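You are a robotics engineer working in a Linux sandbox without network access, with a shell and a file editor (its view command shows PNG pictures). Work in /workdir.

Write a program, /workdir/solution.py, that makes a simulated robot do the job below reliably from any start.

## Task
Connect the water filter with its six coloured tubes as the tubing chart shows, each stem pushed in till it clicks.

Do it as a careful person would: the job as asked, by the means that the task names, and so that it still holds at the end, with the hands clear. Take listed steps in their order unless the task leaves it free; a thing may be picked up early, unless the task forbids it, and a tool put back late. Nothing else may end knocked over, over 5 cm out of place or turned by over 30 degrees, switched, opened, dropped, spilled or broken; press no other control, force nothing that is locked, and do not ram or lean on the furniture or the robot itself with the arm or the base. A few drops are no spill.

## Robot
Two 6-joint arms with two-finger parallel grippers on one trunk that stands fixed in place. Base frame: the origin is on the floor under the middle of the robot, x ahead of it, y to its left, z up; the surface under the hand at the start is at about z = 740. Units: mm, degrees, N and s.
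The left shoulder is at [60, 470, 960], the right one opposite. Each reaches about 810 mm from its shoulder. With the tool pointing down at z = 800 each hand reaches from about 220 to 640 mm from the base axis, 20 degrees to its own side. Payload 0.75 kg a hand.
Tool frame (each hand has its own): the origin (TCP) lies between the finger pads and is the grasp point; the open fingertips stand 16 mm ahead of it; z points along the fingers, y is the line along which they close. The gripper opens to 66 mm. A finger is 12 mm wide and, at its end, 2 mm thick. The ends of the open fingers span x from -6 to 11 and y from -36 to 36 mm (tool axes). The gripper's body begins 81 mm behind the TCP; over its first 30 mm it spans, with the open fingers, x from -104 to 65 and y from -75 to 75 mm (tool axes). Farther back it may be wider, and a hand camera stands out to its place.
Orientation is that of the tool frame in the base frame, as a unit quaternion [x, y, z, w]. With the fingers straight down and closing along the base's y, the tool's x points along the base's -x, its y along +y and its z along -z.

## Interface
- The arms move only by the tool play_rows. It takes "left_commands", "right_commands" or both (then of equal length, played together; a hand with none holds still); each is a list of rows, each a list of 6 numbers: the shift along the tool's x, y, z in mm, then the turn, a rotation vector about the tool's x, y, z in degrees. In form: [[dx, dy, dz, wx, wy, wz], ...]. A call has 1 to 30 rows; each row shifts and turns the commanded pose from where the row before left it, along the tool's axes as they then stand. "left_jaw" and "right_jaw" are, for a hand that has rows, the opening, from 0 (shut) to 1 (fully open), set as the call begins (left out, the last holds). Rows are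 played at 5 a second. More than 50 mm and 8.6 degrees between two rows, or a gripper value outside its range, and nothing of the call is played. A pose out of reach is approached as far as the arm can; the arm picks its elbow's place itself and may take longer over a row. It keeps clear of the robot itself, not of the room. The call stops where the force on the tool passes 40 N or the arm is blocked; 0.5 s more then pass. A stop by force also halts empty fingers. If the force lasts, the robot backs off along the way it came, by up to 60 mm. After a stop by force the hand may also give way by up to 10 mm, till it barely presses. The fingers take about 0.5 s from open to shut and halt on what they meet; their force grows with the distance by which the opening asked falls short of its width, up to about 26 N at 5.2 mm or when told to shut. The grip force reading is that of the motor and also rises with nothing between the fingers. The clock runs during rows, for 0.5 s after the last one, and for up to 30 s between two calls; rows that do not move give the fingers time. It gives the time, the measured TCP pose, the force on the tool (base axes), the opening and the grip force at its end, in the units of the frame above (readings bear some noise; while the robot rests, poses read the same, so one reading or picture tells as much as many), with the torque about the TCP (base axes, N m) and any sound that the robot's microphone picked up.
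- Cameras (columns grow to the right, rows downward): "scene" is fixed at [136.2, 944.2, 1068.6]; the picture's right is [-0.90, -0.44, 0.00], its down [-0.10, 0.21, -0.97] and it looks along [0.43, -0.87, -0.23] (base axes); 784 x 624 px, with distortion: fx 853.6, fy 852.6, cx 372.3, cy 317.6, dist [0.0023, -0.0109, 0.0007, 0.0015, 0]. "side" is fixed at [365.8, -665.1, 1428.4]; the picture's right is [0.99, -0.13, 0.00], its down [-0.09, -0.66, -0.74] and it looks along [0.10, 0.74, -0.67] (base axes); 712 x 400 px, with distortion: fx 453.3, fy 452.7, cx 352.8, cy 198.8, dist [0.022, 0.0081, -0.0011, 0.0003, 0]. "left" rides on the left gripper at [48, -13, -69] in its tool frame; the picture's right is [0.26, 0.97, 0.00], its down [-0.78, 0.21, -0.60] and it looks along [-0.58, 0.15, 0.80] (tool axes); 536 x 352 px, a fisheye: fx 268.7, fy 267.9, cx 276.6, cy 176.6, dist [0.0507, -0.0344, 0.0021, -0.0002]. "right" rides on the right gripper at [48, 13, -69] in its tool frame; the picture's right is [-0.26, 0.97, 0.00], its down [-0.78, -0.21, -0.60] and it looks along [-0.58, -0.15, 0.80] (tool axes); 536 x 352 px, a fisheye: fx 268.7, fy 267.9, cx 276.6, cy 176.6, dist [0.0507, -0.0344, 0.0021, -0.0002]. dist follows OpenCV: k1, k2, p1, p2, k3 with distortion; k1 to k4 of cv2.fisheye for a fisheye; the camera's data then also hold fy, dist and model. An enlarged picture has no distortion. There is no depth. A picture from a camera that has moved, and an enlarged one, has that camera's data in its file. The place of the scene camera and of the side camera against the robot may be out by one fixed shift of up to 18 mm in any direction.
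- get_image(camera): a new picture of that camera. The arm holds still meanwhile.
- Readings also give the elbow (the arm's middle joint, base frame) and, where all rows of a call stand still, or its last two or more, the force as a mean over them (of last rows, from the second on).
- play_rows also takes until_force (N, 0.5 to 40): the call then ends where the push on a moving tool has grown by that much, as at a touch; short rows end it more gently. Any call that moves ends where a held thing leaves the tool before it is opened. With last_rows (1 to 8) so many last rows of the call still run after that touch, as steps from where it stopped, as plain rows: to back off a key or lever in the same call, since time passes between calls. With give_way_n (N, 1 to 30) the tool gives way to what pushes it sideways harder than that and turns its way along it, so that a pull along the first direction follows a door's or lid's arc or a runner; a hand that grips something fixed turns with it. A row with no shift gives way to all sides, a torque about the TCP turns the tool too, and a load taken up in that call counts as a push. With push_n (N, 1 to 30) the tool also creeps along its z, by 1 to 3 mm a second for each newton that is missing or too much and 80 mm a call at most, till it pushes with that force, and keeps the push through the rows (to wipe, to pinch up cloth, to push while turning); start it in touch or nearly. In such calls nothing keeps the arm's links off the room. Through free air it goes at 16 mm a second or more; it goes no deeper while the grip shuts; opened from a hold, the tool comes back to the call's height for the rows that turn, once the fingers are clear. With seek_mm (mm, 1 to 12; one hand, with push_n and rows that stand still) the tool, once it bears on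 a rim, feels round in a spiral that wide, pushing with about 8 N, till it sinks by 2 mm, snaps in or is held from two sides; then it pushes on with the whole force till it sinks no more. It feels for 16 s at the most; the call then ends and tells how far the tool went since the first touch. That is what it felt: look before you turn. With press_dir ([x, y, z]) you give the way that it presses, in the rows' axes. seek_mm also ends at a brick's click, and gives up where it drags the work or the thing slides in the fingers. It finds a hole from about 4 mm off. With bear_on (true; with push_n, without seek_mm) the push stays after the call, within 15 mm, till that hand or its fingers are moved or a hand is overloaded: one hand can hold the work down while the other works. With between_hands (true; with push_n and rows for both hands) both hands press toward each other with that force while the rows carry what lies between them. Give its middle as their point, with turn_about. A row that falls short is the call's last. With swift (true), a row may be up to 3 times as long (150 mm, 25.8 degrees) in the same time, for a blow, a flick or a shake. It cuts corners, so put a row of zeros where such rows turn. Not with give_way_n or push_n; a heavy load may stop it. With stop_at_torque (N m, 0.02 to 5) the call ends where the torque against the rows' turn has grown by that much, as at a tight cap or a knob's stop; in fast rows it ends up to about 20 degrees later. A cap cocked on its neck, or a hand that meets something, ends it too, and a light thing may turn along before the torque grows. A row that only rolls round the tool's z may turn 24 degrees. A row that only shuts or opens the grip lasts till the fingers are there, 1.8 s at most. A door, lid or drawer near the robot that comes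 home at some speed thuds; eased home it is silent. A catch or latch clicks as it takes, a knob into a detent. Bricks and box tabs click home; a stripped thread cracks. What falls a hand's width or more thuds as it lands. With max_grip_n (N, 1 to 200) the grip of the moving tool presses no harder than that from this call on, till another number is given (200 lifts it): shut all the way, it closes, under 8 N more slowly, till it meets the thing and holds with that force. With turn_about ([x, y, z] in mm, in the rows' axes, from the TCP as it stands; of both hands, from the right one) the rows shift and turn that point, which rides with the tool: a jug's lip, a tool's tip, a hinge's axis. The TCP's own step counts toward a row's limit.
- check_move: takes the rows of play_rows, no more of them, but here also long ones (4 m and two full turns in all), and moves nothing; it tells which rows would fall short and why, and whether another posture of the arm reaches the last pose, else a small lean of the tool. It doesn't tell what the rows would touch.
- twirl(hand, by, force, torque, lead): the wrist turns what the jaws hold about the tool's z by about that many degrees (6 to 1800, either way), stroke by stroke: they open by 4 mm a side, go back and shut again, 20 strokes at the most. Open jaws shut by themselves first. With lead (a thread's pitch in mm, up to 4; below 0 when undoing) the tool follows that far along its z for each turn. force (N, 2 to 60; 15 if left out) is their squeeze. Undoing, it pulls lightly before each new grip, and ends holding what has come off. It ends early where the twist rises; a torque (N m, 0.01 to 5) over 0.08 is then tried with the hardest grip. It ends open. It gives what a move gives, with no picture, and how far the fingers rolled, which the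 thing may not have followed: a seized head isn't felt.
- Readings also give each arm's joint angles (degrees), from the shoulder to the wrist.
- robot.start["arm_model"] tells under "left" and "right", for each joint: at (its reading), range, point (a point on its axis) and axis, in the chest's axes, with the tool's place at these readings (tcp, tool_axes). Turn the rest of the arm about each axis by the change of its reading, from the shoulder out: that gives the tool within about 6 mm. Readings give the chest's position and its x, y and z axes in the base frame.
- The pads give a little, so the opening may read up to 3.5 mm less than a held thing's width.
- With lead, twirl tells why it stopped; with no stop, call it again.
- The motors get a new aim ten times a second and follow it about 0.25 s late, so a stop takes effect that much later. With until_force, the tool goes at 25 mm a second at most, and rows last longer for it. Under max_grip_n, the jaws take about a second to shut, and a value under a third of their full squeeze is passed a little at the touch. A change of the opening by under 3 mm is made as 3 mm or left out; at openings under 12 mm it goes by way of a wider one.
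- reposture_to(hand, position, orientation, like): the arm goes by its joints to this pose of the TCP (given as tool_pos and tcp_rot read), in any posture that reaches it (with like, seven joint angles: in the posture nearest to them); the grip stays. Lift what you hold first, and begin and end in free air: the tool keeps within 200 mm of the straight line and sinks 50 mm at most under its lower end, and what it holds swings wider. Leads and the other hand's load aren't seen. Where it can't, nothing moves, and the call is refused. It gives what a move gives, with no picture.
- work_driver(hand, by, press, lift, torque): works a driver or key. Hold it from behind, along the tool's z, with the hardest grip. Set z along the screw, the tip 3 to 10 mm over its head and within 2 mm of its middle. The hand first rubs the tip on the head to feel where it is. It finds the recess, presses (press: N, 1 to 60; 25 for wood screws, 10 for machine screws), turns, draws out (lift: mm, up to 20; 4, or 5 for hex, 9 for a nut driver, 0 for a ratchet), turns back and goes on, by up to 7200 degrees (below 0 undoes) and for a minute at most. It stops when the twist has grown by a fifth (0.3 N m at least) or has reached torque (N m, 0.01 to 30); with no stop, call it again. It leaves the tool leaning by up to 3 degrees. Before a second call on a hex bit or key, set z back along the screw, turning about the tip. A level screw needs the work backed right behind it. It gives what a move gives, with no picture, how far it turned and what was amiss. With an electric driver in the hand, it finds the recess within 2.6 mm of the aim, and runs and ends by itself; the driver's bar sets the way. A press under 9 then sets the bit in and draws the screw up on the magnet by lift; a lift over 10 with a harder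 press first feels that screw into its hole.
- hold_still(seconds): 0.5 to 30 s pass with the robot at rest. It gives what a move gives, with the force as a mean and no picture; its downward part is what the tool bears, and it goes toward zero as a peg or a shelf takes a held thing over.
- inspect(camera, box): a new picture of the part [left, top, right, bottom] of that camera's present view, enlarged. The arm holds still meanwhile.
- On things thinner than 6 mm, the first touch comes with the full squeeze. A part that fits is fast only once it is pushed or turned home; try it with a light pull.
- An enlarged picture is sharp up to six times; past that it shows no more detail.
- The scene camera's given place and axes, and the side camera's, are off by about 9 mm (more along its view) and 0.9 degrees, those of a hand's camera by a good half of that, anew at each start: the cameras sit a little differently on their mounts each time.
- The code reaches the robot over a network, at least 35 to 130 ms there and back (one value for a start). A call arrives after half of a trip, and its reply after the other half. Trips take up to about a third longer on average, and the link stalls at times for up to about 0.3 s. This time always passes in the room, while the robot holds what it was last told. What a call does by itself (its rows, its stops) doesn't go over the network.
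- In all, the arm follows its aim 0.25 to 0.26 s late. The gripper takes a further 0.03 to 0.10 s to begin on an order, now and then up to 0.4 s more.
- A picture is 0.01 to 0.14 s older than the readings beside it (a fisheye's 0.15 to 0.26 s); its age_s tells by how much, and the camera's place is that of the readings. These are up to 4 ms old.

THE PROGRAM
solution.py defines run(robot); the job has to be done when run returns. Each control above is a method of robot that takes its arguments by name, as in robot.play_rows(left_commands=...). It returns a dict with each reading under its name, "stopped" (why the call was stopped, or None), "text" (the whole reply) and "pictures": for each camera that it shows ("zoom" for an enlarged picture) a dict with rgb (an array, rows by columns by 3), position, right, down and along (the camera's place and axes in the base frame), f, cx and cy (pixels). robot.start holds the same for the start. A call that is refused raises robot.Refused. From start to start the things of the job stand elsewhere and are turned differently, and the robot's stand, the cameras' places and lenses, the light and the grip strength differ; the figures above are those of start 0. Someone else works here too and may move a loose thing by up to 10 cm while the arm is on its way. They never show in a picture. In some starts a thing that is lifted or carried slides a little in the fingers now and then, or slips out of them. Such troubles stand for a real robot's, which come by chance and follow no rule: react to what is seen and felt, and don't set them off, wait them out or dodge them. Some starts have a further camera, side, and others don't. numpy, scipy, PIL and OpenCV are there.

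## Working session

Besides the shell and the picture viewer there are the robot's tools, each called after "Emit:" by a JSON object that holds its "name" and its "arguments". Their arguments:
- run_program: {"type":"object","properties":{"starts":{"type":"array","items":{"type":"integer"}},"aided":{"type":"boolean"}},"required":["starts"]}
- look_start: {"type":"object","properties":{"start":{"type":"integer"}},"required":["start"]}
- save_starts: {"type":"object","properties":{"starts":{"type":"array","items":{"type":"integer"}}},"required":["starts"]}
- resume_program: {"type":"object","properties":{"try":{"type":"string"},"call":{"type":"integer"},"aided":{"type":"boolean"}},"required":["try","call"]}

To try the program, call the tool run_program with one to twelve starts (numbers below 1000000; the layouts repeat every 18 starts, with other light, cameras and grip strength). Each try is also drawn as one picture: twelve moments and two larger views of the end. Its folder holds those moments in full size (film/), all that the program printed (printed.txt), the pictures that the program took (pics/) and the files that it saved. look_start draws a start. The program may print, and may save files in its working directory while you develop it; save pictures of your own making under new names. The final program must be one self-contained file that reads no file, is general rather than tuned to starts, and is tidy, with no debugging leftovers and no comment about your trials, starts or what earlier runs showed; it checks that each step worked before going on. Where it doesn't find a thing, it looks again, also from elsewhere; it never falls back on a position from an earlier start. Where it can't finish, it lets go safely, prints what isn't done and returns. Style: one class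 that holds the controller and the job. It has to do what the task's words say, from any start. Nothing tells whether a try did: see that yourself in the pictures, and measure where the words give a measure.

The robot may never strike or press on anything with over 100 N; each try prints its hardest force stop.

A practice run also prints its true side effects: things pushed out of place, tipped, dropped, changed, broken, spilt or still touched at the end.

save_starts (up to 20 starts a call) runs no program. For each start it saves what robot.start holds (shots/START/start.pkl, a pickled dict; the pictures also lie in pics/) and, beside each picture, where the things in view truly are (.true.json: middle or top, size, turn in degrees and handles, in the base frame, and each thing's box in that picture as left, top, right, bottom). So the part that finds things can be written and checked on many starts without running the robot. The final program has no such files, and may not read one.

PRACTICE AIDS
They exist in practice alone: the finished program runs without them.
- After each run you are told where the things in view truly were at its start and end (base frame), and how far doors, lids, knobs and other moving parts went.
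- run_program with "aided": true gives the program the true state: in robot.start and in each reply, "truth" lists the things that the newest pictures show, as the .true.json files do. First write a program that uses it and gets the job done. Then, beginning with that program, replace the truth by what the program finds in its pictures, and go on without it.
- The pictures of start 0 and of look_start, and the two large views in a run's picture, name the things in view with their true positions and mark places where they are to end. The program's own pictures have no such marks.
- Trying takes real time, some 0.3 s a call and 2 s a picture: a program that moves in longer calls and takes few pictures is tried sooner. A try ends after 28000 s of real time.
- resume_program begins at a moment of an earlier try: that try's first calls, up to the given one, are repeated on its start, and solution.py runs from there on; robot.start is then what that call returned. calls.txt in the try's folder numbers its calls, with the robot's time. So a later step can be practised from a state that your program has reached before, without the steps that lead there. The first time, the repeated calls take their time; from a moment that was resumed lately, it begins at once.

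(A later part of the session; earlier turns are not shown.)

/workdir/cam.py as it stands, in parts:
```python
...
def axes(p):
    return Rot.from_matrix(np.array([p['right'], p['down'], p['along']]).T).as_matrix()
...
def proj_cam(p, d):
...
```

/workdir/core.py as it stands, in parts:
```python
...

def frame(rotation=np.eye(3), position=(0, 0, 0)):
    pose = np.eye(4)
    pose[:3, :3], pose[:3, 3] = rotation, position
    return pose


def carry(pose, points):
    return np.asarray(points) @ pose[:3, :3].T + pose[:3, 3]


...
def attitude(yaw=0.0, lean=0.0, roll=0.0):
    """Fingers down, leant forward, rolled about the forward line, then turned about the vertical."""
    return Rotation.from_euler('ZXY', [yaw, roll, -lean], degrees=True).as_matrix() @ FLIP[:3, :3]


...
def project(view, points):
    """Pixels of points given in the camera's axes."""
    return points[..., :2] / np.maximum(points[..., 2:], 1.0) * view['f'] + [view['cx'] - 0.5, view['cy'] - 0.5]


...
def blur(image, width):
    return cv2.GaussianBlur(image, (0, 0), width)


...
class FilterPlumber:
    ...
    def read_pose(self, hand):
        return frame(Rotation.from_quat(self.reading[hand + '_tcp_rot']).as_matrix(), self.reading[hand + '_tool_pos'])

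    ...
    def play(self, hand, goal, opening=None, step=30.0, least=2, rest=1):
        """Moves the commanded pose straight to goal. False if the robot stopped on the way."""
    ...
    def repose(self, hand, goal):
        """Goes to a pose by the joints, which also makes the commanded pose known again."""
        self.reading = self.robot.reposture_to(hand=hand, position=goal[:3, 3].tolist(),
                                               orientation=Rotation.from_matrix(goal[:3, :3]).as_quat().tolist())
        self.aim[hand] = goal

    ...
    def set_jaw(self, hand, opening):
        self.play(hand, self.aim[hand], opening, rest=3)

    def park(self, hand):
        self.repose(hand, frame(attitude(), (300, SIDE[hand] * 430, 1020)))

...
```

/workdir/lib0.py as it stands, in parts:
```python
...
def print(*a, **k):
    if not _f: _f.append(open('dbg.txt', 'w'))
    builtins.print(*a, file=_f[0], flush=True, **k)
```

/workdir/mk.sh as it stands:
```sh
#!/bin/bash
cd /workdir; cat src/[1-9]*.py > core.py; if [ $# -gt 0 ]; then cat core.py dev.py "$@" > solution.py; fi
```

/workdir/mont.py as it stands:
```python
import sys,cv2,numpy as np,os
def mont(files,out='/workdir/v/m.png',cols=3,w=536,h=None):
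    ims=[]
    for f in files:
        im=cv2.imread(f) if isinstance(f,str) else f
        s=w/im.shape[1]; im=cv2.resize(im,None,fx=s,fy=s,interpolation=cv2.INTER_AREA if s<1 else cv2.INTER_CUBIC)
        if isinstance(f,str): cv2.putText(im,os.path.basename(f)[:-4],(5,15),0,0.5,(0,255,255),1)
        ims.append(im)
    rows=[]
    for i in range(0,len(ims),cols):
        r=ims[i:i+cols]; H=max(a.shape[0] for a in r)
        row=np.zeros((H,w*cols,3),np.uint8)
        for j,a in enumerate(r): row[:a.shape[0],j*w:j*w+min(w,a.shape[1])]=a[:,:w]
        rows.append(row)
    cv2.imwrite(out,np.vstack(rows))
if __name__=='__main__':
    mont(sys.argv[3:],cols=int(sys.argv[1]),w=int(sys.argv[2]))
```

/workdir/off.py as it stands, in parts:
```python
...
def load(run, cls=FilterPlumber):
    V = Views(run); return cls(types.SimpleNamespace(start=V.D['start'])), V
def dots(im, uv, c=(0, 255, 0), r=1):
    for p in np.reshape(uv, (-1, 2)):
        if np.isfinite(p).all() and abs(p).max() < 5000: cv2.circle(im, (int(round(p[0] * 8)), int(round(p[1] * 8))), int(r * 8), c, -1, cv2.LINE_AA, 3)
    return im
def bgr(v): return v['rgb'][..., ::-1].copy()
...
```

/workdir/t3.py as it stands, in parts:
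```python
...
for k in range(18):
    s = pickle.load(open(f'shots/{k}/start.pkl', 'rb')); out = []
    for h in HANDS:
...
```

```bash
cd /workdir && for r in runs/020*; do grep "INSERT\|gap -5\|push\|STOP\|truth" $r/dbg.txt | cut -c1-110 | sed 's/ grip [^l]*lag/ lag/' | awk '/push/{ if ($4>8.4) print; next} {print}'; done | head -150
```

```text
INSERT right yellow 10 call 57
     gap -5 tip 4.5 0.1 -0.1 F -14 -7 2
      push 4 tip 10.3 0.3 -0.2 lag 0.5 0.7 0.7 0.6 0.7 -0.0 F -19 -8 2 
      push 3 tip 10.6 0.3 -0.3 lag 0.5 0.3 1.1 0.4 0.4 0.2 F -19 -8 4 
      push 5 tip 11.1 0.3 -0.3 lag 0.7 0.6 0.9 0.6 1.0 0.1 F -23 -9 3 
      push 7 tip 11.6 0.4 -0.3 lag 0.9 0.7 1.1 0.6 1.0 0.4 F -19 -5 5 
      push 8 tip 11.6 0.4 -0.3 lag 1.1 0.7 1.4 0.7 1.1 0.5 F -25 -8 3 
      push 11 tip 12.0 0.4 -0.3 lag 1.4 0.9 1.5 0.9 1.3 0.4 F -26 -7 3 
      push 13 tip 12.5 0.4 -0.1 lag 1.6 0.9 1.7 0.9 1.3 0.6 F -27 -6 3 
      push 14 tip 13.1 0.4 -0.2 lag 1.7 1.1 1.6 1.3 1.8 0.1 F -35 -10 2 
      push 16 tip 16.5 0.1 0.1 lag 1.6 1.4 1.3 1.4 1.8 -0.2 F -31 -7 1 CLICK
   truth []
INSERT right black 8 call 102
     gap -5 tip 4.8 -0.2 -0.8 F -14 -14 2
      push 2 tip 9.5 -0.1 -1.0 lag 0.5 0.4 0.9 0.5 0.1 0.1 F -17 -14 3 
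      push 3 tip 10.8 0.1 -0.9 lag 0.5 0.6 0.7 0.7 0.3 -0.2 F -17 -13 2 
      push 3 tip 11.2 0.1 -1.0 lag 0.7 0.5 0.8 0.8 0.4 0.1 F -15 -10 3 
      push 5 tip 11.5 -0.0 -0.9 lag 0.9 0.6 1.0 1.0 0.5 -0.1 F -22 -15 2 
      push 7 tip 11.8 -0.0 -0.8 lag 1.3 0.6 1.2 1.1 0.5 0.1 F -19 -9 2 
      push 9 tip 12.4 0.1 -0.7 lag 1.6 0.8 1.1 1.3 0.7 0.2 F -21 -10 2 
      push 10 tip 12.8 0.1 -0.6 lag 1.9 0.8 1.4 1.3 0.6 0.2 F -26 -13 1 
      push 12 tip 16.0 -0.0 -0.7 lag 1.9 1.0 1.2 1.6 0.5 -0.5 F -23 -9 0 CLICK
   truth [([516.0, -85.0, 785.0], -90.0, 91)]
INSERT left green 4 call 146
     gap -5 tip 4.6 0.1 -0.6 F -13 9 2
      push 1 tip 8.8 0.1 -0.5 lag 0.4 0.4 0.9 0.2 -0.1 0.4 F -15 10 3 
      push 1 tip 9.5 0.2 -0.6 lag 0.4 0.2 1.2 0.1 -0.3 0.5 F -14 9 3 
      push 2 tip 10.9 0.3 -0.6 lag 0.5 0.5 0.9 0.2 0.2 0.3 F -17 10 3 
      push 3 tip 11.5 0.1 -0.7 lag 0.6 0.5 0.8 0.4 0.6 0.2 F -19 10 3 
      push 4 tip 12.9 0.1 -0.9 lag 0.7 0.7 0.7 0.8 0.7 0.3 F -17 8 4 
      push 4 tip 13.1 0.2 -0.9 lag 0.8 0.7 0.8 0.7 0.9 0.3 F -22 11 3 
      push 6 tip 13.3 0.3 -0.9 lag 1.1 0.7 1.2 0.9 0.8 0.3 F -18 7 3 
      push 9 tip 15.6 0.3 -1.0 lag 1.2 1.1 0.9 0.9 1.0 0.1 F -23 10 1 
      push 7 tip 16.2 0.2 -0.9 lag 1.2 0.7 1.3 0.8 0.7 0.3 F -22 10 2 CLICK
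   truth [([516.0, 165.0, 785.0], -89.0, 90)]
INSERT left white 3 call 189
     gap -5 tip 1.1 -0.1 -1.0 F -20 10 5
     gap -5 tip 3.9 -0.1 0.1 F -14 8 3
      push 3 tip 9.3 0.2 -0.1 lag 0.5 0.3 1.4 0.0 -0.0 0.3 F -17 8 4 
      push 4 tip 9.8 0.1 -0.2 lag 0.6 0.4 1.3 0.2 0.4 0.3 F -21 10 4 
      push 5 tip 10.5 -0.0 -0.2 lag 0.7 0.5 1.2 0.4 0.7 0.4 F -22 9 5 
      push 7 tip 10.9 -0.0 -0.2 lag 0.8 0.6 1.3 0.8 1.0 0.5 F -27 11 4 
      push 9 tip 11.6 0.2 -0.4 lag 1.0 0.9 1.2 1.0 1.3 0.2 F -20 5 6 
      push 10 tip 11.9 0.1 -0.4 lag 1.1 0.9 1.4 1.1 1.3 0.1 F -29 10 4 
      push 12 tip 12.3 0.0 -0.4 lag 1.3 1.0 1.5 1.2 1.5 0.1 F -27 7 4 
      push 14 tip 15.0 0.1 -0.1 lag 1.4 1.3 1.3 1.3 1.6 -0.2 F -28 8 1 CLICK
   truth [([516.0, 215.0, 785.0], -89.0, 91)]
INSERT left red 0 call 242
     gap -5 tip 4.1 0.3 -0.2 F -15 1 2
      push 3 tip 9.4 0.2 -0.4 lag 0.2 0.6 0.7 0.1 0.5 -0.1 F -17 1 2 
      push 2 tip 9.6 0.2 -0.4 lag 0.2 0.4 1.0 0.1 0.3 -0.1 F -19 1 3 
      push 4 tip 10.0 -0.0 -0.4 lag 0.3 0.5 1.2 0.2 0.5 -0.3 F -17 1 3 
      push 6 tip 10.2 -0.0 -0.5 lag 0.3 0.6 1.3 0.3 0.8 -0.5 F -23 1 3 
      push 8 tip 10.2 0.0 -0.6 lag 0.4 0.8 1.5 0.2 1.2 -0.4 F -29 1 2 
      push 10 tip 10.3 0.0 -0.6 lag 0.4 1.0 1.7 0.3 1.4 -0.4 F -32 1 3 
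      push 12 tip 10.3 -0.0 -0.6 lag 0.5 1.1 2.0 0.3 1.6 -0.5 F -37 2 2 
   STOP 265 stopped in row 4 (left hand): the force on the tool passed its limit at 40 N (the readings are fro
      push 15 tip 9.9 0.1 -0.5 lag 0.0 0.0 0.0 0.0 0.0 0.0 F -39 2 2 
   truth [([502.0, 446.0, 780.0], 138.0, 74), ([510.0, 420.0, 785.0], 90.0, 89)]
INSERT right yellow 10 call 57
     gap -5 tip 2.1 0.1 -1.0 F -22 -11 5
     gap -5 tip 4.1 0.2 -0.4 F -16 -8 0
      push 2 tip 9.7 0.1 -0.3 lag 0.3 0.7 0.6 0.2 0.5 0.0 F -19 -8 2 
      push 1 tip 10.5 0.2 -0.4 lag 0.3 0.5 0.9 0.2 0.3 0.2 F -19 -8 2 
      push 2 tip 11.4 0.3 -0.8 lag 0.4 0.6 0.8 0.3 0.6 0.1 F -14 -6 3 
      push 3 tip 11.9 0.2 -0.6 lag 0.6 0.6 1.0 0.4 0.6 0.1 F -22 -9 3 
      push 5 tip 12.9 0.2 -0.8 lag 0.7 0.8 1.0 0.6 0.7 -0.0 F -21 -7 3 
      push 6 tip 14.4 0.4 -0.7 lag 0.7 0.9 1.0 0.8 0.8 0.1 F -27 -9 2 
      push 6 tip 15.8 0.0 -0.7 lag 0.7 0.9 1.0 0.8 0.8 0.1 F -27 -10 1 CLICK
   truth []
INSERT left green 4 call 119
     gap -5 tip 4.0 0.3 -0.4 F -16 10 2
      push 3 tip 10.4 0.2 -0.8 lag 0.6 1.0 0.3 0.5 0.7 -0.3 F -19 9 0 
      push 2 tip 11.2 0.2 -0.9 lag 0.6 0.8 0.7 0.4 0.4 -0.0 F -21 11 1 
      push 4 tip 12.3 0.1 -0.9 lag 0.7 1.0 0.5 0.5 0.7 0.0 F -12 4 3 
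      push 4 tip 12.6 0.1 -0.9 lag 0.8 0.8 1.1 0.6 0.4 0.1 F -17 6 3 
      push 6 tip 13.0 0.2 -1.0 lag 1.0 1.1 0.9 0.9 0.9 -0.3 F -27 11 -0 
      push 8 tip 13.2 0.2 -1.2 lag 1.2 1.2 1.1 1.0 1.0 -0.1 F -20 6 1 
      push 10 tip 13.5 0.2 -1.1 lag 1.5 1.2 1.4 1.1 0.9 -0.0 F -29 9 -1 
      push 12 tip 14.5 0.0 -1.2 lag 1.7 1.4 1.4 1.3 0.9 -0.1 F -23 4 -1 
      push 13 tip 14.9 0.1 -1.3 lag 1.9 1.4 1.7 1.3 0.8 0.0 F -30 9 -2 
   STOP 145 stopped in row 3 (left hand): the force on the tool passed its limit at 40 N (the readings are fro
      push 15 tip 15.4 0.3 -1.3 lag 0.0 0.0 0.0 0.0 0.0 0.0 F -37 13 -2 
   truth [([565.0, 165.0, 785.0], -90.0, 89)]
INSERT left red 0 call 201
     gap -5 tip 3.9 0.1 -1.0 F -15 1 2
      push 3 tip 10.8 -0.0 -1.1 lag 0.3 -0.4 0.9 1.0 -0.1 -0.3 F -9 0 1 
      push 2 tip 11.1 0.0 -1.1 lag 0.3 -0.9 1.3 0.9 -0.5 -0.2 F -19 1 2 
      push 4 tip 11.9 0.1 -1.1 lag 0.3 -0.5 0.9 1.0 0.5 -0.4 F -22 1 2 
      push 5 tip 12.4 0.1 -1.1 lag 0.3 -0.5 1.2 1.2 0.6 -0.7 F -23 1 1 
      push 6 tip 12.9 -0.1 -1.2 lag 0.3 -0.4 1.3 1.4 0.7 -0.7 F -21 1 2 
      push 8 tip 13.4 -0.1 -1.2 lag 0.3 -0.3 1.6 1.5 0.7 -0.7 F -26 1 1 
      push 10 tip 14.6 -0.2 -1.5 lag 0.4 -0.1 1.5 1.1 0.9 -0.2 F -25 0 -0 
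      push 10 tip 16.0 -0.4 -1.1 lag 0.5 -0.1 1.7 1.1 0.8 -0.1 F -27 0 -1 CLICK
   truth [([566.0, 420.0, 785.0], -89.0, 89)]
```

```bash
cd /workdir && ls runs/020_start0/film && python3 - <<'EOF'
from off import *
c, V = load('runs/020_start0'); n = len(V)
ims = [bgr(V[i]) for i in range(n - 7, n - 1)]
mont(ims, cols=3, w=450)
EOF
```

```text
00_0s.png
01_23s.png
02_39s.png
03_61s.png
04_84s.png
05_101s.png
06_128s.png
07_152s.png
08_189s.png
09_238s.png
10_281s.png
11_340s.png
```

View /workdir/v/m.png

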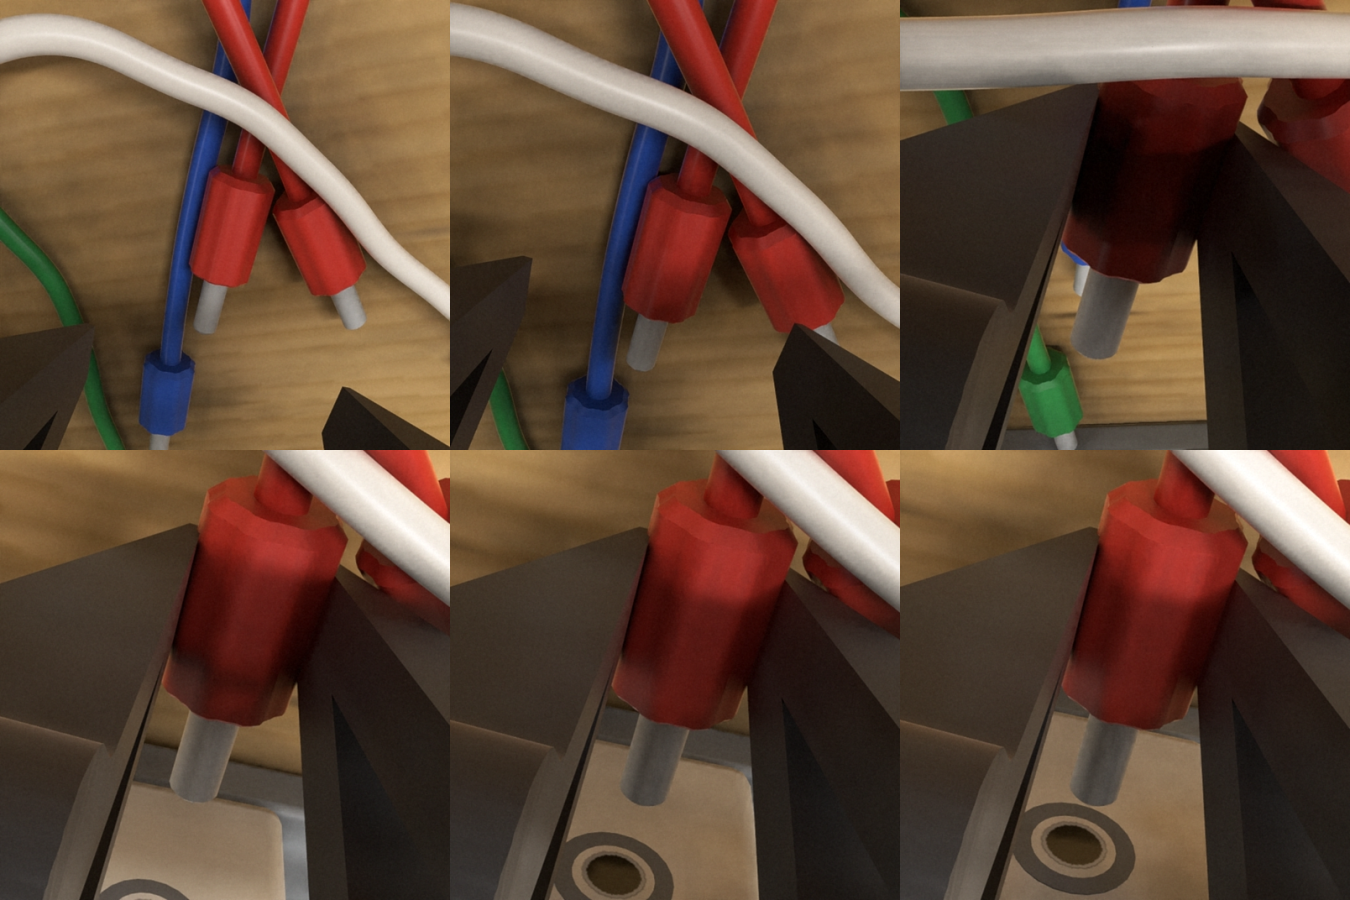

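View /workdir/runs/020_start0/film.png

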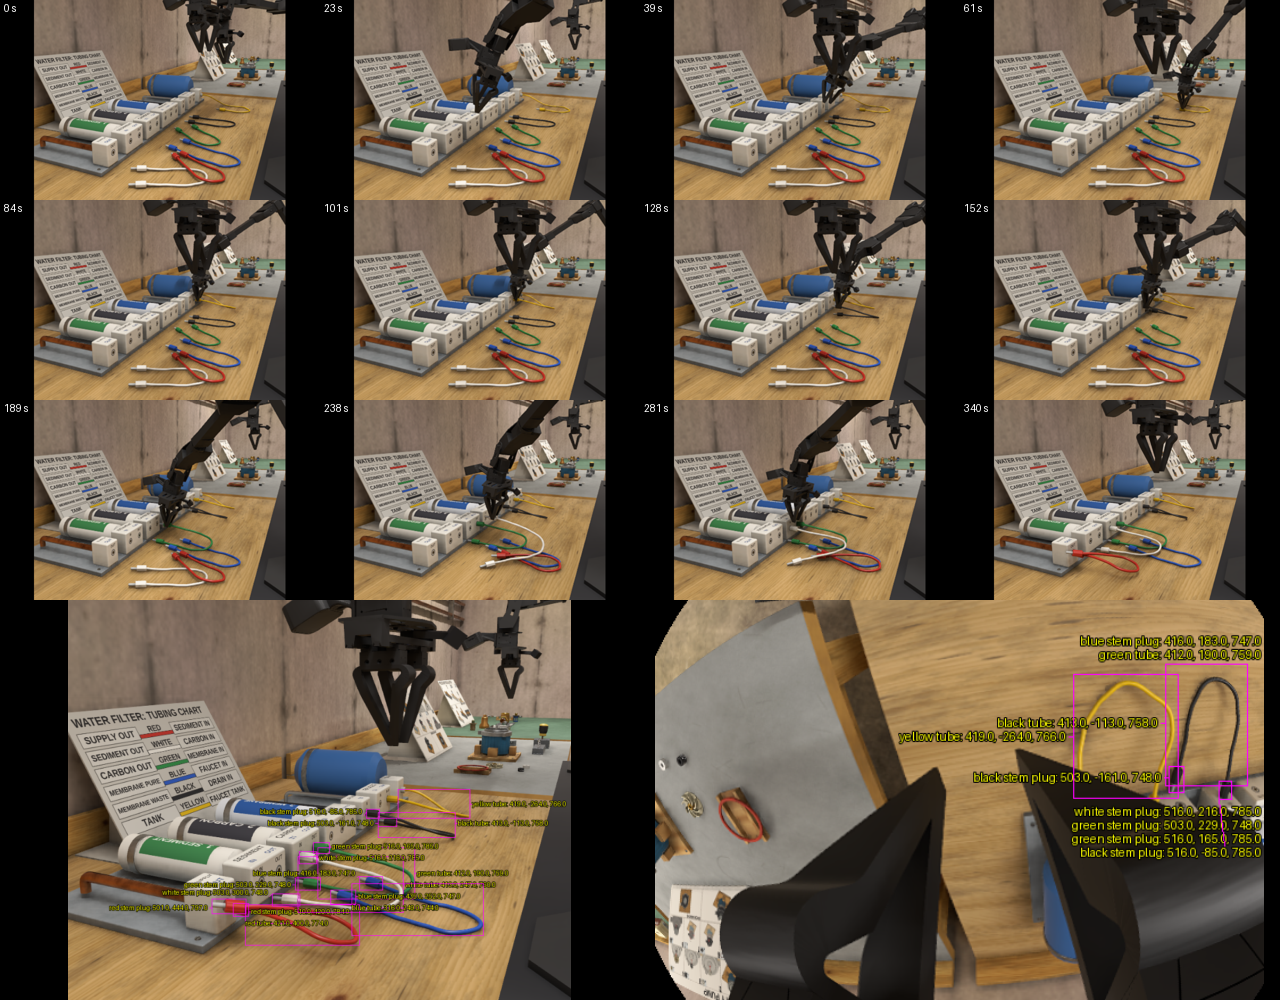

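```bash
cd /workdir
ls shots | tr '\n' ' '; ls shots/3 shots/3/pics; cat cam.py | head -40; python3 - <<'EOF'
import json,glob
f=sorted(glob.glob('/workdir/shots/3/pics/*.true.json'))[0]; print(open(f).read()[:900])
EOF
```

```text
0 1 10 11 12 13 14 15 16 17 2 3 4 5 6 7 8 9 shots/3:
pics
start.pkl

shots/3/pics:
000_left.json
000_left.png
000_left.true.json
000_right.json
000_right.png
000_right.true.json
000_scene.json
000_scene.png
000_scene.true.json
000_side.json
000_side.png
000_side.true.json
import numpy as np, cv2
from scipy.spatial.transform import Rotation as Rot
np.set_printoptions(precision=2, suppress=True, linewidth=200)
def axes(p):
    return Rot.from_matrix(np.array([p['right'], p['down'], p['along']]).T).as_matrix()
def rays_cam(p, uv):
    uv = np.asarray(uv, float).reshape(-1, 2)
    m = np.c_[(uv[:, 0] - p['cx']) / p['f'], (uv[:, 1] - p['cy']) / p.get('fy', p['f'])]
    if p.get('model') == 'fisheye':
        td = np.hypot(*m.T); th = td.copy(); k = p['dist']
        for _ in range(8):
            t2 = th * th
            th = th - (th * (1 + t2 * (k[0] + t2 * (k[1] + t2 * (k[2] + t2 * k[3])))) - td) / (1 + t2 * (3 * k[0] + t2 * (5 * k[1] + t2 * (7 * k[2] + 9 * t2 * k[3]))))
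        return np.c_[m * (np.sin(th) / np.maximum(td, 1e-9))[:, None], np.cos(th)]
    if p.get('model') == 'radial':
        m = cv2.undistortPoints(m.reshape(-1, 1, 2), np.eye(3), np.array(p['dist'], float)).reshape(-1, 2)
    d = np.c_[m, np.ones(len(m))]
    return d / np.linalg.norm(d, axis=1)[:, None]
def proj_cam(p, d):
    d = np.asarray(d, float)
    if p.get('model') == 'fisheye':
        r = np.hypot(d[..., 0], d[..., 1]); th = np.arctan2(r, d[..., 2]); k = p['dist']; t2 = th * th
        s = th * (1 + t2 * (k[0] + t2 * (k[1] + t2 * (k[2] + t2 * k[3])))) / np.maximum(r, 1e-9)
        x, y = d[..., 0] * s, d[..., 1] * s
    else:
        z = np.maximum(d[..., 2], 1e-6); x, y = d[..., 0] / z, d[..., 1] / z
        if p.get('model') == 'radial':
            k1, k2, p1, p2, k3 = p['dist']; r2 = x * x + y * y; g = 1 + r2 * (k1 + r2 * (k2 + r2 * k3))
            x, y = x * g + 2 * p1 * x * y + p2 * (r2 + 2 * x * x), y * g + p1 * (r2 + 2 * y * y) + 2 * p2 * x * y
    return np.stack([x * p['f'] + p['cx'], y * p.get('fy', p['f']) + p['cy']], -1)
{"time_s": 0.0, "things": [{"name": "red tube", "centre": [404.0, 309.0, 754.0], "corners": [[351.0, 298.0, 752.0], [457.0, 242.0, 747.0], [486.0, 303.0, 748.0], [377.0, 359.0, 767.0]], "top_z": 768.0, "box": [311, 40, 435, 149]}, {"name": "red stem plug", "centre": [503.0, 295.0, 747.0], "size": [15.0, 15.0, 40.0], "yaw": -115.0, "tilt": 89, "foot_top_z": [740.0, 755.0], "box": [328, 143, 355, 167]}, {"name": "red stem plug", "centre": [475.0, 234.0, 747.0], "size": [15.0, 15.0, 40.0], "yaw": -115.0, "tilt": 90, "foot_top_z": [740.0, 755.0], "box": [292, 112, 319, 139]}, {"name": "white tube", "centre": [339.0, 310.0, 744.0], "corners": [[280.0, 309.0, 743.0], [300.0, 263.0, 743.0], [425.0, 314.0, 747.0], [395.0, 376.0, 747.0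]], "top_z": 747.0, "box": [358, -20, 441, 114]}, {"name": "white stem plug", "centre": [412.0, 384.0, 747.0], "size": [15.0, 15.0, 40.0], "yaw": -64.0, "tilt": 90,
```

```bash
cd /workdir && cat > t14.py <<'EOF'
from cam import *
import pickle, json
from mont import mont
ims = []
for k in range(18):
    S = pickle.load(open(f'shots/{k}/start.pkl', 'rb'))
    X, Y = np.meshgrid(np.arange(600, 170, -1.3), np.arange(560, -200, -1.3), indexing='ij'); P = np.stack([X, Y, 0 * X + 744], -1)
    best = np.zeros(X.shape); out = np.zeros(X.shape + (3,), np.uint8)
    for nm in ('scene', 'left', 'right'):
        p = S['pictures'][nm]; d = (P - p['position']) @ axes(p); uv = proj_cam(p, d).astype(np.float32); h, w = p['rgb'].shape[:2]
        ok = (uv[..., 0] > 0) & (uv[..., 0] < w - 1) & (uv[..., 1] > 0) & (uv[..., 1] < h - 1) & (d[..., 2] > 0)
        im = cv2.remap(p['rgb'], uv, None, cv2.INTER_LINEAR)
        if nm != 'scene': ok &= cv2.blur(im.max(2), (9, 9)) > 55
        q = ok * (1e-3 if nm == 'scene' else 1e3 / np.linalg.norm(d, axis=-1))
        out[q > best] = im[q > best]; best = np.maximum(best, q)
    out = out[..., ::-1].copy(); cv2.putText(out, str(k), (5, 25), 0, .9, (0, 255, 255), 2); ims.append(out)
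mont(ims, cols=3, w=585)
EOF
python3 t14.py
```

```text
(no output)
```

View /workdir/v/m.png

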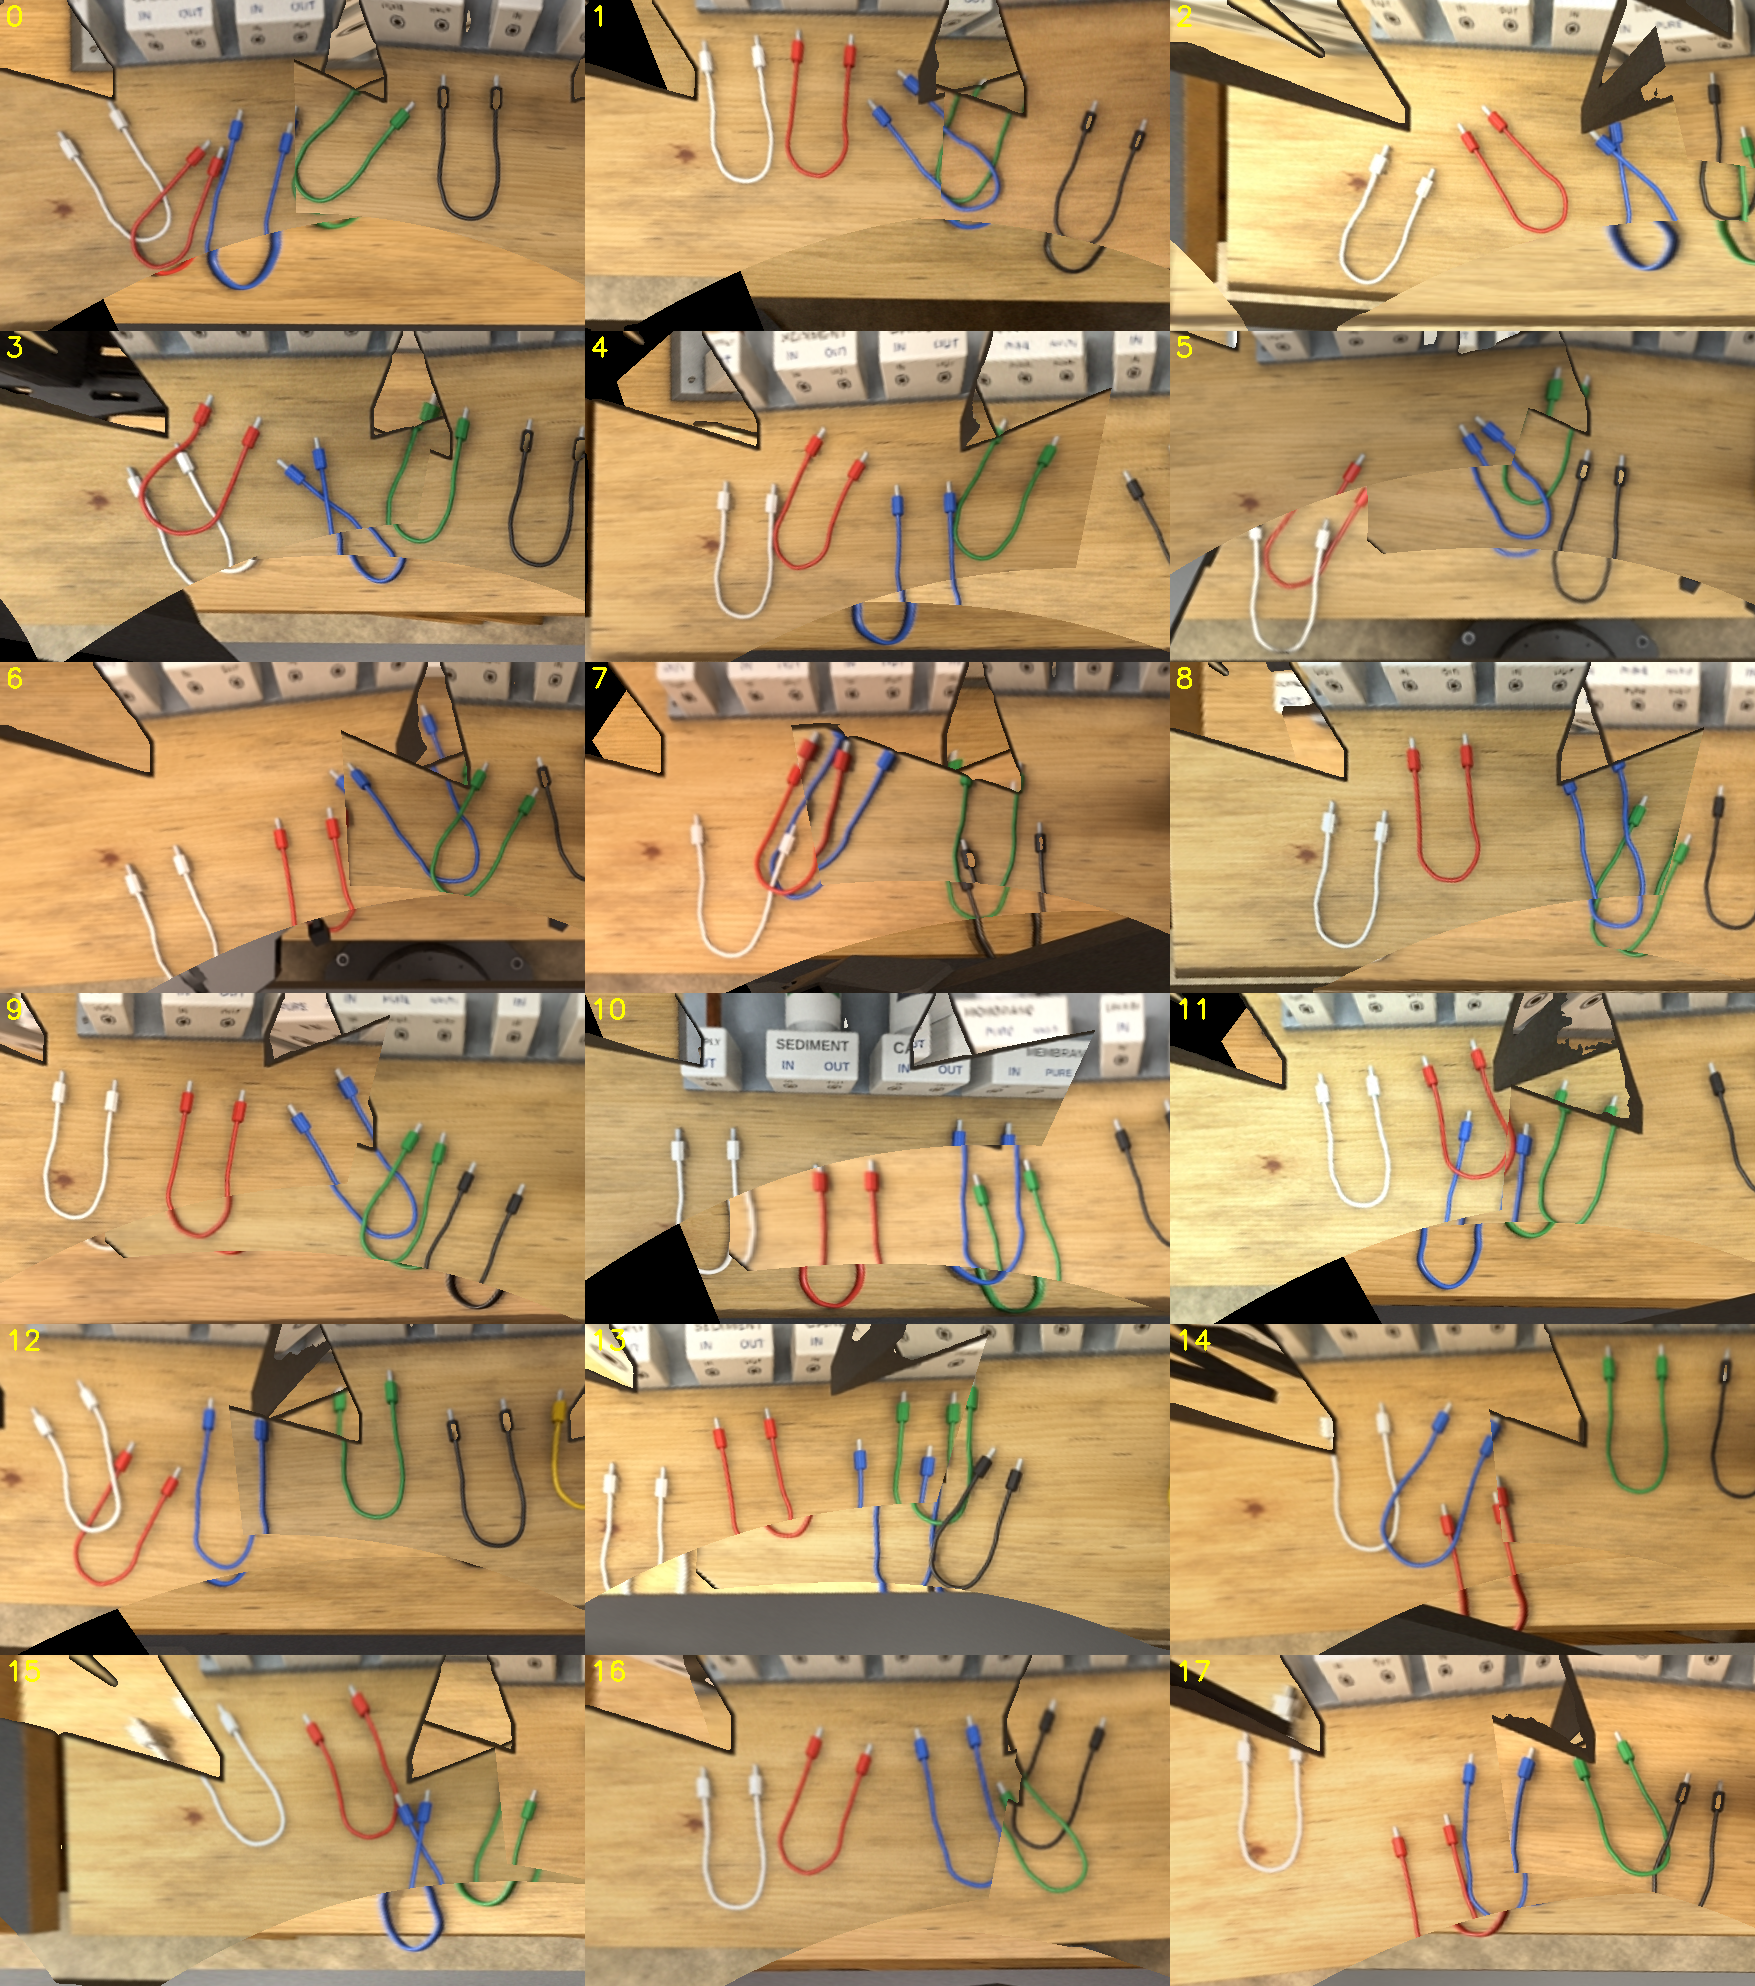

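```bash
cd /workdir && cat > e6.py <<'EOF'
class Exp(Dev):
    def work(s):
        s.park('right'); s.park('left'); h = 'left'; out = []
        cam = s.robot.start['pictures']['scene']; eye = np.array(cam['position']); P = np.array([350, 450, 930.])
        az = np.degrees(np.arctan2(*(P - eye)[1::-1]))
        for yaw, op in ((az + 90, 14), (az + 180 - 360 * (az > 0), 26)):
            s.repose(h, frame(attitude(yaw if abs(yaw) < 100 else yaw - 180), P)); s.set_jaw(h, op)
            d = (P + [0, 0, 50] - eye) @ np.array([cam['right'], cam['down'], cam['along']]).T; u = d[:2] / d[2] * cam['f'] + [cam['cx'], cam['cy']]
            r = s.robot.inspect(camera='scene', box=[int(u[0] - 150), max(0, int(u[1] - 150)), int(u[0] + 150), max(0, int(u[1] - 150)) + 300]); z = r['pictures']['zoom']
            out.append((z, s.read_pose(h), s.reading[h + '_gripper_width']))
        pickle.dump(out, open('z.pkl', 'wb'))
EOF
./mk.sh e6.py; grep -A12 "INSERT left red" runs/020_start0/dbg.txt | grep held | tail -2; grep "TAKE left red" runs/020_start0/dbg.txt
```

```text
  v60 held red 0.2 0.0 -11.7 -0.3 2.3 fit 0.55 tip -28.2 -0.1 10.6 w 13.7
  v61 held red 0.3 0.1 -11.9 -0.2 1.8 fit 0.54 tip -28.3 -0.0 11.0 w 13.7
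TAKE left red -139.8 -146.1 6.8 10.0 0.0 call 230
```

Emit:
{"name": "run_program", "arguments": {"starts": [0], "aided": true}}

```text
start 0: the program ran to its end; ended at 11 s after 8 calls; force stops 0; side effects: none; picture: runs/021_start0/film.png
truly, at the start (base frame, mm): red tube middle [316.0, 342.0, 746.0]; red stem plug middle [403.0, 299.0, 748.0], turned -134.0 degrees; red stem plug middle [390.0, 277.0, 748.0], turned -114.0 degrees; white tube middle [353.0, 393.0, 744.0]; white stem plug middle [422.0, 472.0, 747.0], turned -61.0 degrees; white stem plug middle [457.0, 405.0, 747.0], turned -64.0 degrees; green tube middle [376.0, 125.0, 744.0]; green stem plug middle [475.0, 94.0, 747.0], turned -127.0 degrees; green stem plug middle [434.0, 39.0, 747.0], turned -127.0 degrees; blue tube middle [318.0, 249.0, 744.0]; blue stem plug middle [436.0, 248.0, 747.0], turned -107.0 degrees; blue stem plug middle [416.0, 183.0, 747.0], turned -107.0 degrees; black tube middle [372.0, -50.0, 744.0]; black stem plug middle [467.0, -9.0, 747.0], turned -86.0 degrees; black stem plug middle [472.0, -77.0, 747.0], turned -86.0 degrees; yellow tube middle [370.0, -295.0, 752.0]
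truly, at the end (base frame, mm): red tube middle [316.0, 342.0, 746.0]; red stem plug middle [403.0, 299.0, 748.0], turned -134.0 degrees; red stem plug middle [390.0, 277.0, 748.0], turned -114.0 degrees; white tube middle [353.0, 393.0, 744.0]; white stem plug middle [422.0, 472.0, 747.0], turned -61.0 degrees; white stem plug middle [457.0, 405.0, 747.0], turned -64.0 degrees; green tube middle [376.0, 125.0, 744.0]; green stem plug middle [475.0, 94.0, 747.0], turned -127.0 degrees; green stem plug middle [434.0, 39.0, 747.0], turned -127.0 degrees; blue tube middle [318.0, 249.0, 744.0]; blue stem plug middle [436.0, 248.0, 747.0], turned -107.0 degrees; blue stem plug middle [416.0, 183.0, 747.0], turned -107.0 degrees; black tube middle [372.0, -50.0, 744.0]; black stem plug middle [467.0, -9.0, 747.0], turned -86.0 degrees; black stem plug middle [472.0, -77.0, 747.0], turned -86.0 degrees; yellow tube middle [370.0, -295.0, 752.0]
seated 0 missing [0, 1, 2, 3, 4, 5, 6, 7, 8, 9, 10]
```

```bash
cd /workdir && cat > t15.py <<'EOF'
from off import *
out = pickle.load(open(glob.glob('runs/021*/z.pkl')[0], 'rb')); ims = []
for z, pose, op in out:
    im = z['rgb'][..., ::-1].copy(); im = (255 * (im / 255.) ** .5).astype(np.uint8); cam = frame(np.array([z['right'], z['down'], z['along']]).T, z['position'])
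    pr = lambda p: project(z, carry(np.linalg.inv(cam) @ pose, p))
    for L in range(0, 100, 10):
        for sd in (1, -1): dots(im, pr(np.array([[5 + .2 * L, sd * (op / 2 + 2 + .45 * L), 16 - L], [-5 - .35 * L, sd * (op / 2 + .1 * L), 16 - L]])), (0, 255, 0) if sd > 0 else (0, 0, 255), 1.5)
    ims.append(im)
mont(ims, cols=2, w=700)
EOF
python3 t15.py
```

```text
(no output)
```

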